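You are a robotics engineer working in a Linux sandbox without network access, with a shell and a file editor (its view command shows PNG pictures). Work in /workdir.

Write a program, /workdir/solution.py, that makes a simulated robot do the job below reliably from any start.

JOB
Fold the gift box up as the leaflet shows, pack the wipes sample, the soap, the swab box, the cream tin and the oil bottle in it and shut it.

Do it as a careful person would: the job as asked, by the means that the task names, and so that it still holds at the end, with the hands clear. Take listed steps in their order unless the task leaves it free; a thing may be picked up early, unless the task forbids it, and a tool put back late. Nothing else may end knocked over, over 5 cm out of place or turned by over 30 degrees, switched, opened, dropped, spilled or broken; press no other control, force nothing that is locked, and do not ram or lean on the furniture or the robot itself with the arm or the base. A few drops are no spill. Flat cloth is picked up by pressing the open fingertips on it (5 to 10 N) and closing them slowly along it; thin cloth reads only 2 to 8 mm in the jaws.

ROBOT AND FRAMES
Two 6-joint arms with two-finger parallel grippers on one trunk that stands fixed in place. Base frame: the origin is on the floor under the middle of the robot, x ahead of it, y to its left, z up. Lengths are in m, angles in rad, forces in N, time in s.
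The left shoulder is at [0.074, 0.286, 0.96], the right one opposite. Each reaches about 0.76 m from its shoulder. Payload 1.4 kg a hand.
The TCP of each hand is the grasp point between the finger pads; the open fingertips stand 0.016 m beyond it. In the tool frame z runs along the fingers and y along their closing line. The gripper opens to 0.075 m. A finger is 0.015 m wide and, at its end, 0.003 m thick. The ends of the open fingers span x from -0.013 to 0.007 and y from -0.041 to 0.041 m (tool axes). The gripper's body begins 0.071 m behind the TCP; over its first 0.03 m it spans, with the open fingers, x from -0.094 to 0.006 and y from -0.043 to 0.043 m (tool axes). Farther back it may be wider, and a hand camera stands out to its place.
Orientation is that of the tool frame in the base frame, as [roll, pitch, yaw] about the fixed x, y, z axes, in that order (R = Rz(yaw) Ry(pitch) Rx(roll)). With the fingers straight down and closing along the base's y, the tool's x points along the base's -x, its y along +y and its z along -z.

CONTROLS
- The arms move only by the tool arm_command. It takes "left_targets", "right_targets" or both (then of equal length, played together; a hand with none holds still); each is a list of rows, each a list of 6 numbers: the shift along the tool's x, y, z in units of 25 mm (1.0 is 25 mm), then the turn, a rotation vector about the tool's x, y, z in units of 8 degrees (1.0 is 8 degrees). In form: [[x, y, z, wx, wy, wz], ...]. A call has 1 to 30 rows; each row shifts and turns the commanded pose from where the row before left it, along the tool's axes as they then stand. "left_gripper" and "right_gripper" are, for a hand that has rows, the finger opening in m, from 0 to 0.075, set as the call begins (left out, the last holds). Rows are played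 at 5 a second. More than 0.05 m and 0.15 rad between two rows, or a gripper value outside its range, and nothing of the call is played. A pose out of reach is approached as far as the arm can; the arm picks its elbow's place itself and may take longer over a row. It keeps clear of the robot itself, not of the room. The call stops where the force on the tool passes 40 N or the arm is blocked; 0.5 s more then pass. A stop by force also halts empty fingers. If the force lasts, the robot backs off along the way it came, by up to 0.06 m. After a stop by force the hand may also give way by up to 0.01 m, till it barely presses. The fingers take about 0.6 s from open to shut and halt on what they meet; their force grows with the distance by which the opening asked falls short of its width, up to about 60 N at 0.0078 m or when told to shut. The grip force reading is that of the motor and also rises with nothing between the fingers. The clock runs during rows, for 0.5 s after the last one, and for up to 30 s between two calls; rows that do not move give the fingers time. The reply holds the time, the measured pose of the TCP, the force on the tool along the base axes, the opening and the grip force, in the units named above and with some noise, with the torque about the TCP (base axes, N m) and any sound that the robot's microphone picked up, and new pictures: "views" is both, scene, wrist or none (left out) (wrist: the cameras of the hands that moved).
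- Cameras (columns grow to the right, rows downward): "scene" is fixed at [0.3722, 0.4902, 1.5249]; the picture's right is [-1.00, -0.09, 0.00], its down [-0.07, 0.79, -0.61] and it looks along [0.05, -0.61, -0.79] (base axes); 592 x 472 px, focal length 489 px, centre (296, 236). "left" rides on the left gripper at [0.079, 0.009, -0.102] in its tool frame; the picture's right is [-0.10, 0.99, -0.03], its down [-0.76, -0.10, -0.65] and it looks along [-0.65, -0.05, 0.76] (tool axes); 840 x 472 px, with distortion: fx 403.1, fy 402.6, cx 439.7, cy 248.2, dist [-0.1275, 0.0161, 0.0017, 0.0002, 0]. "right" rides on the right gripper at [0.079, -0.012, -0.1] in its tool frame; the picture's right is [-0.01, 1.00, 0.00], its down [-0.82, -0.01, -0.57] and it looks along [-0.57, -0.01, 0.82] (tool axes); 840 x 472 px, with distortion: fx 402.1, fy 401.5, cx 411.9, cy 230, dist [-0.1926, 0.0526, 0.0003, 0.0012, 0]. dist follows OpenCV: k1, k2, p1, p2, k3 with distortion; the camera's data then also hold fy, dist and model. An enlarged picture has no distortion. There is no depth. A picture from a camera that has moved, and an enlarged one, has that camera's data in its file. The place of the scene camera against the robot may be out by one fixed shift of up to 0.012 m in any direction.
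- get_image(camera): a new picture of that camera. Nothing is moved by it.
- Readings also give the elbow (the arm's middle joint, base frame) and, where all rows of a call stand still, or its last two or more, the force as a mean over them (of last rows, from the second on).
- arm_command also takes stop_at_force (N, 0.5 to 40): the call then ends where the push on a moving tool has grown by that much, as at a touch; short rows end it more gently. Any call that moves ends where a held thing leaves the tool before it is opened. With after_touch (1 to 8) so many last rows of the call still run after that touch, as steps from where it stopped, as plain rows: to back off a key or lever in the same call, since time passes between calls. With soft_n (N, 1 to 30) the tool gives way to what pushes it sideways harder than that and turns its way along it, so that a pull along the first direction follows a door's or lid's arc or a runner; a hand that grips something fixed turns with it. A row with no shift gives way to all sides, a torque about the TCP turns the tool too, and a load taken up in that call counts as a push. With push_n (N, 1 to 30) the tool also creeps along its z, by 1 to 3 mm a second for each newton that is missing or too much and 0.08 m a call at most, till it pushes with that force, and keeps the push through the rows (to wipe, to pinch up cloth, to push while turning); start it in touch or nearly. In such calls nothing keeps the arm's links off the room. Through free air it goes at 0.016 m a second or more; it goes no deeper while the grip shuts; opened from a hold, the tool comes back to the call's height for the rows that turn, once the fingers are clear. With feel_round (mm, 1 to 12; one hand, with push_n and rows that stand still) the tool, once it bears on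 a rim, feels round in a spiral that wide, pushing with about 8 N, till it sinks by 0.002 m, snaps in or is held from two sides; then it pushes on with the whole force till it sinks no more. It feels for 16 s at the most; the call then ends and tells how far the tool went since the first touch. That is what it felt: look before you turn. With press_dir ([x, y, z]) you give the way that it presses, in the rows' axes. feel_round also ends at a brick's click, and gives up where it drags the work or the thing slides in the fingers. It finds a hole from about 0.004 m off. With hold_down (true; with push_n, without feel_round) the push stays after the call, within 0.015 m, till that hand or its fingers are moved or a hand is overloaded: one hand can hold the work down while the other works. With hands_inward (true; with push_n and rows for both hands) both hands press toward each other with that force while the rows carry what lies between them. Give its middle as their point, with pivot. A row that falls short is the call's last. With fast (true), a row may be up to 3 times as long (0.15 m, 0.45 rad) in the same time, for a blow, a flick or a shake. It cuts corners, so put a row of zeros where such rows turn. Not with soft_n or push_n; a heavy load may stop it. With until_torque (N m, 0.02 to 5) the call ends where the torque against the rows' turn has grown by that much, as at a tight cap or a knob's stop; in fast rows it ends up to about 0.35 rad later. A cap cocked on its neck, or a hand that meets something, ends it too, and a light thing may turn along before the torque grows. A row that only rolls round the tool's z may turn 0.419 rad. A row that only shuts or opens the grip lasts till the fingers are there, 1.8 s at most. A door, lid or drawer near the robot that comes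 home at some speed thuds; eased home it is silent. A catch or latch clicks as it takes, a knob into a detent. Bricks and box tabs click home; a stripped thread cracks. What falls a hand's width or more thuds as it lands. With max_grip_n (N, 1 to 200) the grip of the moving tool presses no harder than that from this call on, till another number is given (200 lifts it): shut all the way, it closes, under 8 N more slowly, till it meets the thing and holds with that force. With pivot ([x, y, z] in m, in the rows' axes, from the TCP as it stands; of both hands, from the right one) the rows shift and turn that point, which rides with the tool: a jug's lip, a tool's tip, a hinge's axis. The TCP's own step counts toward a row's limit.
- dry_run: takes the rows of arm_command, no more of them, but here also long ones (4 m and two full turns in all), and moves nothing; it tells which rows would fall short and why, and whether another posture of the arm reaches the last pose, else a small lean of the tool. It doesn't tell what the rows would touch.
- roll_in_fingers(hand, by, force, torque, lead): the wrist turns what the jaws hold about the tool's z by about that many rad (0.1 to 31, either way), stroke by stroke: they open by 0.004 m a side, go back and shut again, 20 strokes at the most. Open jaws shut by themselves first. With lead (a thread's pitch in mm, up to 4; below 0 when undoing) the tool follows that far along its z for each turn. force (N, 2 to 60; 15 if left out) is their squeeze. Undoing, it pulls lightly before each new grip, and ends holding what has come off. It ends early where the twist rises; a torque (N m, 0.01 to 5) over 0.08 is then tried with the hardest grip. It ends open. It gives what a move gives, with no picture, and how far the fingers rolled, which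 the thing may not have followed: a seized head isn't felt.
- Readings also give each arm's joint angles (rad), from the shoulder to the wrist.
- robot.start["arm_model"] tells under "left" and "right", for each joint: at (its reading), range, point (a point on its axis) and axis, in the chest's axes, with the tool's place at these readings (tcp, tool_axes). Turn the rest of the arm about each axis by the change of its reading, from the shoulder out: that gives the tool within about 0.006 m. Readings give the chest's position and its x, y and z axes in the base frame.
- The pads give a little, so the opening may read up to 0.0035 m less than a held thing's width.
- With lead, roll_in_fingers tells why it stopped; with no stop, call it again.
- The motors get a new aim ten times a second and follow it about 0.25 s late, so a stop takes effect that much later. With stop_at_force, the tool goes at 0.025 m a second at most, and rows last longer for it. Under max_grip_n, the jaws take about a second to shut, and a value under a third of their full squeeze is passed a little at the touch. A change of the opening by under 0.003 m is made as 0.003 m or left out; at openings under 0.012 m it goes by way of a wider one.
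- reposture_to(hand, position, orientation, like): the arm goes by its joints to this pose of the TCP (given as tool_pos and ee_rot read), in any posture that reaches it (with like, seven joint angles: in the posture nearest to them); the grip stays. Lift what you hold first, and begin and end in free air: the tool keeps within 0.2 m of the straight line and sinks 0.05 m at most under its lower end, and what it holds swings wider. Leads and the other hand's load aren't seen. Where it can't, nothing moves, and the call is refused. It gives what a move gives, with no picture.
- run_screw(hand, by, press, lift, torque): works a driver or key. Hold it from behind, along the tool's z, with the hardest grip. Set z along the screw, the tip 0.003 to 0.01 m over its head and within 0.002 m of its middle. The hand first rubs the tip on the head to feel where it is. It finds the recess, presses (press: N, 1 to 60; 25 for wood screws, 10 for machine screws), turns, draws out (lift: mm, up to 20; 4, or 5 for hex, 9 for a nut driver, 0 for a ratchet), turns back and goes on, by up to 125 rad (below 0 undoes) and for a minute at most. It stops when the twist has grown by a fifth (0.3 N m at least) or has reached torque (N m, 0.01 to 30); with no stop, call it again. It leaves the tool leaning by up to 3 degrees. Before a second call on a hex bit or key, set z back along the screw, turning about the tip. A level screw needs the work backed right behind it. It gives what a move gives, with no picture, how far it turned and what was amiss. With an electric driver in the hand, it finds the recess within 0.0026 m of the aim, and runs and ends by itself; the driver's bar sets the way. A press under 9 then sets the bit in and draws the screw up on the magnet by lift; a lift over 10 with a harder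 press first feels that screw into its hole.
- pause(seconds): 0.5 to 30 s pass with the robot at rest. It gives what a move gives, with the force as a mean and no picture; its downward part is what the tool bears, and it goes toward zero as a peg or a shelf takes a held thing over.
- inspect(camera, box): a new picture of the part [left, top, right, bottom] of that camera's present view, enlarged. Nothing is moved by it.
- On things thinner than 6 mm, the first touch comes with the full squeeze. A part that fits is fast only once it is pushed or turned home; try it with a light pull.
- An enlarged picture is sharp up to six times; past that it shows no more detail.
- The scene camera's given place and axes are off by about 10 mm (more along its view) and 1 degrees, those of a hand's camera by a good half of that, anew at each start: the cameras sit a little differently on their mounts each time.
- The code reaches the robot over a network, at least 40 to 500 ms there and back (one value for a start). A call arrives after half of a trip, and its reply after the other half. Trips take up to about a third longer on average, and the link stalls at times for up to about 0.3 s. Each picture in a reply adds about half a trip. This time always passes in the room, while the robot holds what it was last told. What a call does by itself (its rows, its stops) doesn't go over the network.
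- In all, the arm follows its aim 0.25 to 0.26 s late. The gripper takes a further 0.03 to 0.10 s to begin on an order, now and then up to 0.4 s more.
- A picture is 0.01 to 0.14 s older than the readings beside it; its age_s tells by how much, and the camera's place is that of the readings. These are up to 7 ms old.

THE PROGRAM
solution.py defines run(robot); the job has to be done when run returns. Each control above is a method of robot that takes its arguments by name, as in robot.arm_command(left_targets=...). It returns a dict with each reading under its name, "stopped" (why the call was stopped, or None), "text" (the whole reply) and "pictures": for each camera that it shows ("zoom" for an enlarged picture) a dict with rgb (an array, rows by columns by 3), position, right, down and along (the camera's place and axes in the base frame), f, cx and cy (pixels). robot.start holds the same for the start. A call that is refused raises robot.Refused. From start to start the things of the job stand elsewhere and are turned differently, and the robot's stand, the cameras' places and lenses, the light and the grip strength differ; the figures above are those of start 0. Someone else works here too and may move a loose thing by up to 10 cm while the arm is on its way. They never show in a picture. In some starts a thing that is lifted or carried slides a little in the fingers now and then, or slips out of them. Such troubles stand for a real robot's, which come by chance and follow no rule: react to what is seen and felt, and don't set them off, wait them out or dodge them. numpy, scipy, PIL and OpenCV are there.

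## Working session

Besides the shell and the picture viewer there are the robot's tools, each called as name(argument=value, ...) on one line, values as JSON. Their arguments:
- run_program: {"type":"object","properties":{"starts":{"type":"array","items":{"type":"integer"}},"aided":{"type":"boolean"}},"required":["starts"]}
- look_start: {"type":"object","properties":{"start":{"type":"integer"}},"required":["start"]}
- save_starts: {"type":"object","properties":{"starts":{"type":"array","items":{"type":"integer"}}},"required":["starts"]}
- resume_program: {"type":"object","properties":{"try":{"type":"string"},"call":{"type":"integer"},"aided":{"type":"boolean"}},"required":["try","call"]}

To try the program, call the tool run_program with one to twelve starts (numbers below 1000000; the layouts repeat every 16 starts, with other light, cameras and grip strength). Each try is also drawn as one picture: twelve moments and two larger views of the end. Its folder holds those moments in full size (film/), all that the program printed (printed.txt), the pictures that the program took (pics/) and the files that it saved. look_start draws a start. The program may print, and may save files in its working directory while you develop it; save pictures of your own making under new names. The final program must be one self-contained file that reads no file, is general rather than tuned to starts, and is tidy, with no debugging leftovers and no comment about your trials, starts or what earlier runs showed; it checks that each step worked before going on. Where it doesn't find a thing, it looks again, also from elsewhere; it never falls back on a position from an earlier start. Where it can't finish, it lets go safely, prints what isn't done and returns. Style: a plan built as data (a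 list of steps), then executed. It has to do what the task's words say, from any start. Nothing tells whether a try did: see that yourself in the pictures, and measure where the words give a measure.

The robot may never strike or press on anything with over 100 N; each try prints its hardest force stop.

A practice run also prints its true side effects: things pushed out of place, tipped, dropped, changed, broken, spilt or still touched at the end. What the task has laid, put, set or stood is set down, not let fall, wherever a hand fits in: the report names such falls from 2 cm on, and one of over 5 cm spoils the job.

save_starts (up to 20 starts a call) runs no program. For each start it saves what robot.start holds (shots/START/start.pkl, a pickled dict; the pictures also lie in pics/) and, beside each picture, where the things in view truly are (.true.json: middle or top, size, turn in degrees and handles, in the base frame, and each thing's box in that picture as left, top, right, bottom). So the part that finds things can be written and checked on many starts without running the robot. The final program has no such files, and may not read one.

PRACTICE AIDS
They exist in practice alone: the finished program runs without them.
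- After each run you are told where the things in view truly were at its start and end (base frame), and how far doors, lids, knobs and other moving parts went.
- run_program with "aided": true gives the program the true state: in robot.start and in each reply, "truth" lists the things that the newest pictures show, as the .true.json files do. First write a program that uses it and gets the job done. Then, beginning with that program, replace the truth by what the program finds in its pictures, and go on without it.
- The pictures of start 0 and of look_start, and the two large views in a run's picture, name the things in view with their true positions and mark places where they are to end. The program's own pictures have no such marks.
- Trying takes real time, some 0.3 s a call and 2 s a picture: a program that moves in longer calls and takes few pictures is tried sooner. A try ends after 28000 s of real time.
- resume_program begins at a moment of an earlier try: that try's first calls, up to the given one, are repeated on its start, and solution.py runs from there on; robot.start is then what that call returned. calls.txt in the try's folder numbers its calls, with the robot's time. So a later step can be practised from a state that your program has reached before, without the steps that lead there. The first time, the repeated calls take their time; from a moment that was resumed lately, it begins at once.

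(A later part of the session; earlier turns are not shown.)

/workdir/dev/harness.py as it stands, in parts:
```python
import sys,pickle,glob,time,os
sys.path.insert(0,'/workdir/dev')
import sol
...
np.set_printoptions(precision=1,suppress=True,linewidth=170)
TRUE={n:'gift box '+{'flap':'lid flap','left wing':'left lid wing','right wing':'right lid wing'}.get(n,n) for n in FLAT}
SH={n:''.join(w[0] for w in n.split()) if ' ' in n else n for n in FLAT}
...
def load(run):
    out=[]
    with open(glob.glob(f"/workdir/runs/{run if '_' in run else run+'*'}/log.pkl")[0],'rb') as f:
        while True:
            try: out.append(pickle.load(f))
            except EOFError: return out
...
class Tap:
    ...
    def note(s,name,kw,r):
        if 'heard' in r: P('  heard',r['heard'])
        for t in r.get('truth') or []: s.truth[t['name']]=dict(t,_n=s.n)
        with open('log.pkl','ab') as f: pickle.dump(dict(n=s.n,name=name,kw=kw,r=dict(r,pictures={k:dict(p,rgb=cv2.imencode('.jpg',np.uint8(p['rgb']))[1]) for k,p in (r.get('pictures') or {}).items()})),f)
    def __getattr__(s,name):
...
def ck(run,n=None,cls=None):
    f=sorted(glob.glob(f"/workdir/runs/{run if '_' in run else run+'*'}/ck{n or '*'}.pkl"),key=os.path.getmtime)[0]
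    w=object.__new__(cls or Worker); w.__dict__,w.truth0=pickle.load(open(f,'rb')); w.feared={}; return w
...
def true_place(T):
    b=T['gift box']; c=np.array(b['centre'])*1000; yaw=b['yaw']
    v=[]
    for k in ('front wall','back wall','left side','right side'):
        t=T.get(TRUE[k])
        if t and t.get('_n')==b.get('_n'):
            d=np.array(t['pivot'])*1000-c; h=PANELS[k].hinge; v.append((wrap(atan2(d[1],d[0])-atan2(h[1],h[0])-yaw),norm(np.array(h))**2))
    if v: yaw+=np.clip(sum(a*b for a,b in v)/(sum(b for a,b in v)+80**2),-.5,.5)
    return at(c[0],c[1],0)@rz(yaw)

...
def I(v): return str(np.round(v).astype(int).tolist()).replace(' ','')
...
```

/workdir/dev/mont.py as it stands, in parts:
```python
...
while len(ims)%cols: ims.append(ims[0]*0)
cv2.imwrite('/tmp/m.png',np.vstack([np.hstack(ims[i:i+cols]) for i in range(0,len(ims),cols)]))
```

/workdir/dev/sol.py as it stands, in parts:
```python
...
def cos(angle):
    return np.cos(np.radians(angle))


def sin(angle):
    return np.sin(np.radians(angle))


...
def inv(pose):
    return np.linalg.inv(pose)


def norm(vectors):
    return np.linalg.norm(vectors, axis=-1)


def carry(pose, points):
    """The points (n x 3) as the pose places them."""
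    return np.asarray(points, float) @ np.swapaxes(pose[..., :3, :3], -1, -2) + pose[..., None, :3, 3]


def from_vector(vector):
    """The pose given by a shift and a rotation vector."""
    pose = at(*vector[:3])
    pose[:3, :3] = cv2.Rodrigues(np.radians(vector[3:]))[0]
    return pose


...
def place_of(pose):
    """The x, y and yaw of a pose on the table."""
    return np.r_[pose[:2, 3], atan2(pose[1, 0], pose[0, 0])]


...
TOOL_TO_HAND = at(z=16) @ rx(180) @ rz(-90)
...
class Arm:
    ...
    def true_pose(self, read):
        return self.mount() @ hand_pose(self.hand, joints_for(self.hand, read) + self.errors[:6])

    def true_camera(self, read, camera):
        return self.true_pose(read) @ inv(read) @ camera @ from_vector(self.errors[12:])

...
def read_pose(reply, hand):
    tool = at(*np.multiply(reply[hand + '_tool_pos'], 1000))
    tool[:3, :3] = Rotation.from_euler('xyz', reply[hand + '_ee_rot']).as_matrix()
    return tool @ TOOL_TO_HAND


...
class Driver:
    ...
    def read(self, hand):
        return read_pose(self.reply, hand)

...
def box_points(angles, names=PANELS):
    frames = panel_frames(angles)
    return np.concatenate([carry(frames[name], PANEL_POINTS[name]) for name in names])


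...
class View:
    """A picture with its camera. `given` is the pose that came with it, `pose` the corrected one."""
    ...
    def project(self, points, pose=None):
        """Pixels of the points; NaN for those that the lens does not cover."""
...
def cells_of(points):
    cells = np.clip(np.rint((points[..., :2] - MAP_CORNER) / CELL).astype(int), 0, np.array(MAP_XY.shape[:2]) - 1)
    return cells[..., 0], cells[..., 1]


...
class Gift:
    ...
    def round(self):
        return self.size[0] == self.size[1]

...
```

View /workdir/runs/113_start153/film.png

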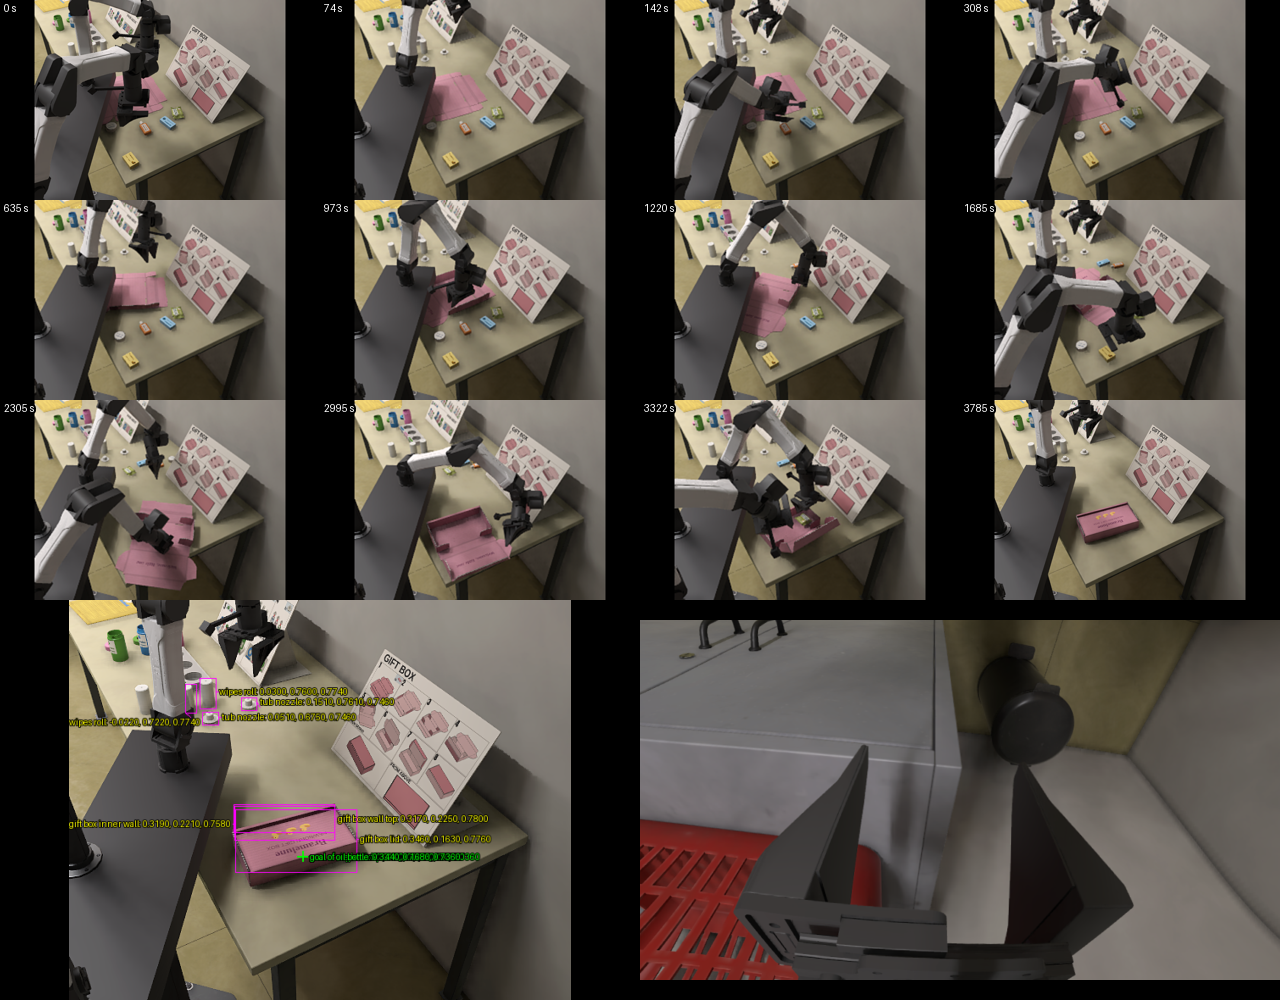

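```bash
cd /workdir && cat > /tmp/t.py <<'E'
import sys; sys.path.insert(0,'/workdir/dev')
from harness import *
ims=[]
for e in load('113_start153'):
    if 754<=e['n']<=775:
        for k,p in e['r']['pictures'].items(): ims.append(cv2.resize(cv2.imdecode(p['rgb'],1)[...,::-1],(480,270)))
    if e['n'] in (753,754,756,758):
        print(e['n'],[(t['name'].replace('gift box','').strip(),I(np.array(t['centre'])*1000),t.get('now')) for t in e['r'].get('truth') or [] if any(w in t['name'] for w in ('lid','back wall','oil','swab','tin','soap','sample')) or t['name']=='gift box'])
cv2.imwrite('/tmp/m.png',np.vstack([np.hstack(ims[:2]),np.hstack(ims[2:4])]))
w=ck('113_start153',734,Planner)
for y in (0,50,100,150,200,250,300,400): print(y,next((x for x in range(0,400,5) if w.support[cells_of(np.array([[x,y,0]]))][0]>0),None),end='; ')
E
python /tmp/t.py
```

```text
753 [('', '[266,349,735]', None), ('wipes sample', '[345,538,744]', None), ('soap', '[347,696,743]', None), ('swab box', '[278,650,742]', None), ('cream tin', '[442,699,742]', None), ('oil bottle', '[358,629,742]', None), ('back wall', '[204,410,735]', -0.0), ('right lid wing', '[237,564,735]', 0.6), ('lid', '[145,467,735]', 0.0)]
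754 [('', '[316,182,739]', None), ('wipes sample', '[345,538,744]', None), ('soap', '[347,696,743]', None), ('swab box', '[278,650,742]', None), ('cream tin', '[442,699,742]', None), ('oil bottle', '[358,629,742]', None), ('back wall', '[230,173,738]', 0.4), ('right lid wing', '[133,298,743]', 0.6), ('lid', '[149,166,739]', 0.2)]
756 [('', '[317,181,738]', None), ('wipes sample', '[345,538,744]', None), ('soap', '[347,696,743]', None), ('swab box', '[278,650,742]', None), ('cream tin', '[442,699,742]', None), ('oil bottle', '[358,629,742]', None), ('back wall', '[230,173,738]', 0.3), ('right lid wing', '[134,298,743]', 0.6), ('lid', '[149,165,739]', 0.1)]
758 [('', '[318,180,735]', None), ('wipes sample', '[345,538,744]', None), ('soap', '[347,696,743]', None), ('swab box', '[278,650,742]', None), ('cream tin', '[442,699,742]', None), ('oil bottle', '[358,629,742]', None), ('back wall', '[231,172,735]', 0.0), ('right lid wing', '[135,298,735]', 0.6), ('lid', '[150,165,735]', 0.1)]
0 210; 50 175; 100 145; 150 110; 200 80; 250 45; 300 15; 400 0; 
```

View /tmp/m.png

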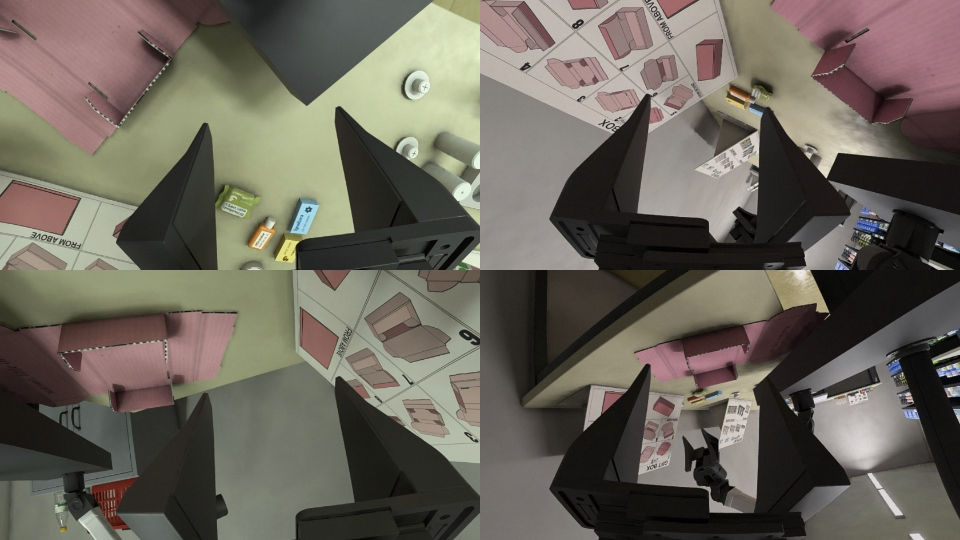

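```bash
cd /workdir && cat > /tmp/t.py <<'E'
import sys; sys.path.insert(0,'/workdir/dev')
from harness import *
w=ck('113_start153',734,Planner)
L={e['n']:e for e in load('113_start153') if 750<=e['n']<=775}
# commanded way of call 754
H=read_pose(L[753]['r'],'left'); T=H@inv(TOOL_TO_HAND); B0=w.box; G=inv(w.arms['left'].true_pose(H))@B0
pts=box_points(w.angles)
for i,row in enumerate(L[754]['kw']['left_targets']):
    T=T@from_vector(np.array(row)*[25,25,25,8,8,8]); B=w.arms['left'].true_pose(T@TOOL_TO_HAND)@G; p=carry(B,pts); k=norm(p[:,:2]).argmin()
    if i>22: print(i+1,I(place_of(B)),I(p[k]),round(norm(p[k,:2])))
B=w.arms['left'].true_pose(read_pose(L[754]['r'],'left'))@G; p=carry(B,pts); k=norm(p[:,:2]).argmin(); print('after',I(place_of(B)),I(p[k]))
e=L[770]; (k,pic),=e['r']['pictures'].items(); pic=dict(pic,rgb=cv2.imdecode(pic['rgb'],1)); v=View(pic); im=np.ascontiguousarray(pic['rgb'][...,::-1])
print(k,[a for a in v.__dict__])
v.pose=w.arms[k].true_camera(read_pose(e['r'],k),v.pose)
for r,c in ((40,(0,255,0)),(60,(0,255,255)),(80,(0,0,255))):
    for z in (735,640):
        a=np.arange(0,360,4); u=v.project(np.c_[r*cos(a),r*sin(a),0*a+z])
        for q in u[np.isfinite(u).all(1)]: cv2.circle(im,tuple(int(x) for x in q),1,c,-1)
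cv2.imwrite('/tmp/m.png',np.uint8(255*(im/255)**.6))
print('fixed near column',[float(w.fixed[cells_of(np.array([[x,y,0]]))][0]) for x,y in ((0,0),(40,0),(40,40),(60,50))])
E
python /tmp/t.py; sed -n '/^MAP/,/^def map_room/p' src/e_room.py | head -60; sed -n 100,113p src/gg_watch.py
```

```text
24 [259,169,96] [7,43,739] 44
25 [259,159,96] [7,33,739] 34
26 [259,149,96] [7,23,739] 24
27 [266,142,99] [21,2,739] 21
28 [272,135,102] [31,7,739] 32
29 [279,129,106] [38,13,739] 40
30 [286,121,109] [43,17,740] 47
after [307,183,96] [58,64,665]
right ['hand', 'read', 'opening', 'other_arm', 'rgb', 'given', 'pose', 'focal', 'centre', 'distortion']
    def map_table(self):
        self.support, _ = map_room(list(map(self.corrected, self.views)), self.table, self.blank_cells(), [])
        self.gifts, self.fixed = {}, empty_map()
        for name in sorted(GIFTS, key=lambda name: GIFTS[name].tint is None):
            others = [] if GIFTS[name].tint else list(self.gifts.values())
            self.seek(name, self.views, *((np.mean(others, 0), 330) if others else (self.place, 700)), .22)
        self.support, self.fixed = map_room(self.views, self.table, self.blank_cells(), list(map(self.gift_points, self.gifts)))

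    def survey(self):
        """Finds the blank, the gifts and all else on the table, and gauges the arms and cameras by the blank."""
        self.spot_blank()
        self.fixed[self.blank_cells() > 0] = 0
        self.views, self.sightings = [], []
        for hand, outward in zip(HANDS, (1, -1)):Traceback (most recent call last):
  File "/tmp/t.py", line 14, in <module>
    v.pose=w.arms[k].true_camera(read_pose(e['r'],k),v.pose)
                                 ~~~~~~~~~^^^^^^^^^^
  File "/workdir/dev/sol.py", line 238, in read_pose
    tool = at(*np.multiply(reply[hand + '_tool_pos'], 1000))
                           ~~~~~^^^^^^^^^^^^^^^^^^^^
KeyError: 'right_tool_pos'
```

View /tmp/m.png

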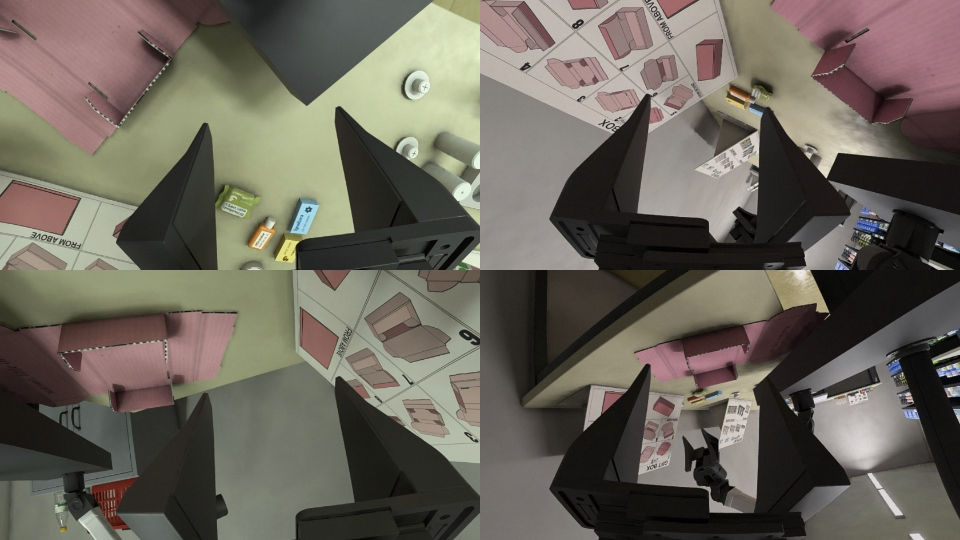

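```bash
cd /workdir && python - <<'E'
s=open('/tmp/t.py').read()
s=s.replace("read_pose(e['r'],k),v.pose","read_pose(L[768]['r'],k),v.pose").replace("if i>22:","if 0:")
s=s.replace("for z in (735,640):","for z in (735,):")
s+='''
for e in load('113_start153'):
    if 'scene' in e['r']['pictures']: print(e['r']['pictures']['scene']['position']); break
'''
open('/tmp/t.py','w').write(s)
E
python /tmp/t.py; grep -n "MAP_XY =\|MAP_[A-Z]* =\|def cells_of\|def empty_map\|^class Relief\|def distance_to\|def marked" -A2 src/*.py | cut -c1-170 | head -40; sed -n '/^def map_room/,/^def [a-z]/p' src/e_room.py
```

```text
after [307,183,96] [58,64,665]
right ['hand', 'read', 'opening', 'other_arm', 'rgb', 'given', 'pose', 'focal', 'centre', 'distortion']
fixed near column [0.0, 0.0, 0.0, 0.0]
[ 0.4 -0.7  1.6]
src/d_view.py:49:MAP_CORNER = np.array([-50, -650])
src/d_view.py:50:MAP_XY = MAP_CORNER + CELL * np.stack(np.meshgrid(np.arange(200), np.arange(290), indexing='ij'), -1)
src/d_view.py-51-
src/d_view.py-52-
--
src/d_view.py:57:def cells_of(points):
src/d_view.py-58-    cells = np.clip(np.rint((points[..., :2] - MAP_CORNER) / CELL).astype(int), 0, np.array(MAP_XY.shape[:2]) - 1)
src/d_view.py-59-    return cells[..., 0], cells[..., 1]
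--
src/e_room.py:28:def empty_map():
src/e_room.py-29-    return np.zeros(MAP_XY.shape[:2], np.float32)
src/e_room.py-30-
--
src/e_room.py:32:def marked(points):
src/e_room.py-33-    mask = empty_map() > 0
src/e_room.py-34-    mask[cells_of(points)] = True
--
src/e_room.py:38:def distance_to(mask):
src/e_room.py-39-    return np.minimum(cv2.distanceTransform(np.uint8(~mask), cv2.DIST_L2, 3), 99) * CELL
src/e_room.py-40-
--
src/e_room.py:42:class Relief:
src/e_room.py-43-    """Tells how far points are from the things that stand on the table."""
src/e_room.py-44-
def map_room(views, table, blank, bodies):
    """How far each cell lies within the table, and how tall things other than the bodies stand on it."""
    votes = np.array([table_votes(view, table, grown(blank, 45) > grown(blank, 15), bodies) for view in views])
    looks, covered = (votes != BLIND).sum(0), grown(blank, 10) > 0
    bare = grown(shrunk((votes == BARE).sum(0) > .4 * looks, 5), 5) > 0
    in_shade = ((votes == DARK).sum(0) > .3 * looks) & (MAP_XY[..., 0] < 280)
    edges = sum(edges_of(from_above(view, view.log_colours(1.5), table), .05) * shrunk(vote != BLIND, 10)
                for view, vote in zip(views, votes)) * ~covered / (looks + 1)
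    top, yaw = table_top(edges, np.select([covered | (looks == 0), bare, in_shade], [0, 1, -.4], -1.5), MAP_XY[covered].mean(0))
    support, leftward = distance_to(~top) - distance_to(top), MAP_XY @ rz(yaw)[:2, 1]
    for points in bodies:
        in_shade |= distance_to(marked(points)) < 42
    things = grown(shrunk((support > 20) & ~bare & ~covered & ~in_shade & (looks > 0), 5), 5) > 0
    heights = things * np.minimum(support + 10, TALLEST)
    for height in (200, 140, 100, 60, 35):
        seen_through = empty_map()
        for view, vote in zip(views, votes):
            if view.pose[2, 3] > table + height + 30:
                ground = cast_down(view, np.dstack([MAP_XY, empty_map() + table + height]), table)
                seen_through += (bare & (vote == BARE))[cells_of(ground)]
        heights[(heights > height) & (seen_through > 0)] = height
    count, labels, stats, _ = cv2.connectedComponentsWithStats(np.uint8(things))
    for label in range(1, count):
        if stats[label, cv2.CC_STAT_AREA] * CELL ** 2 > 12000 and MAP_XY[labels == label, 0].mean() > 480:
            large = np.maximum.accumulate(labels == label, 0)
            leaflet = large & (leftward < leftward[top].min() + 540)
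            heights[large] = TALLEST
            if leaflet.sum() * CELL ** 2 > 30000:
                heights[leaflet] = leaning_board(leaflet)
    heights = np.maximum(heights, 95 * (top & (leftward > leftward[covered].max() + 105)))
    heights[(looks == 0) & (MAP_XY[..., 0] > 260) & top & ~covered] = 170
    return support, heights


def card_level(view):
```

View /tmp/m.png

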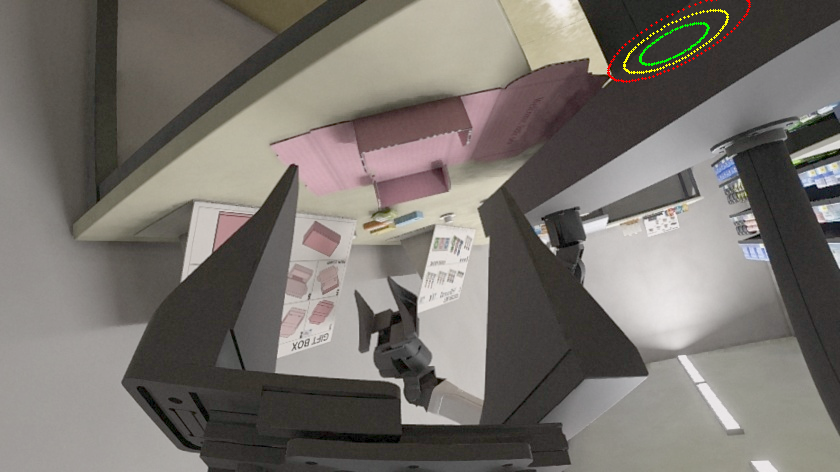

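```bash
cd /workdir && wc -l src/*.py
```

```text
   124 src/a_geom.py
   203 src/b_arm.py
   123 src/c_box.py
   167 src/d_view.py
   204 src/e_room.py
   197 src/ef_track.py
    80 src/eg_gifts.py
   430 src/f_ops.py
   191 src/g_job.py
   212 src/gg_watch.py
   350 src/h_plan.py
   165 src/i_steps.py
  2446 total
```

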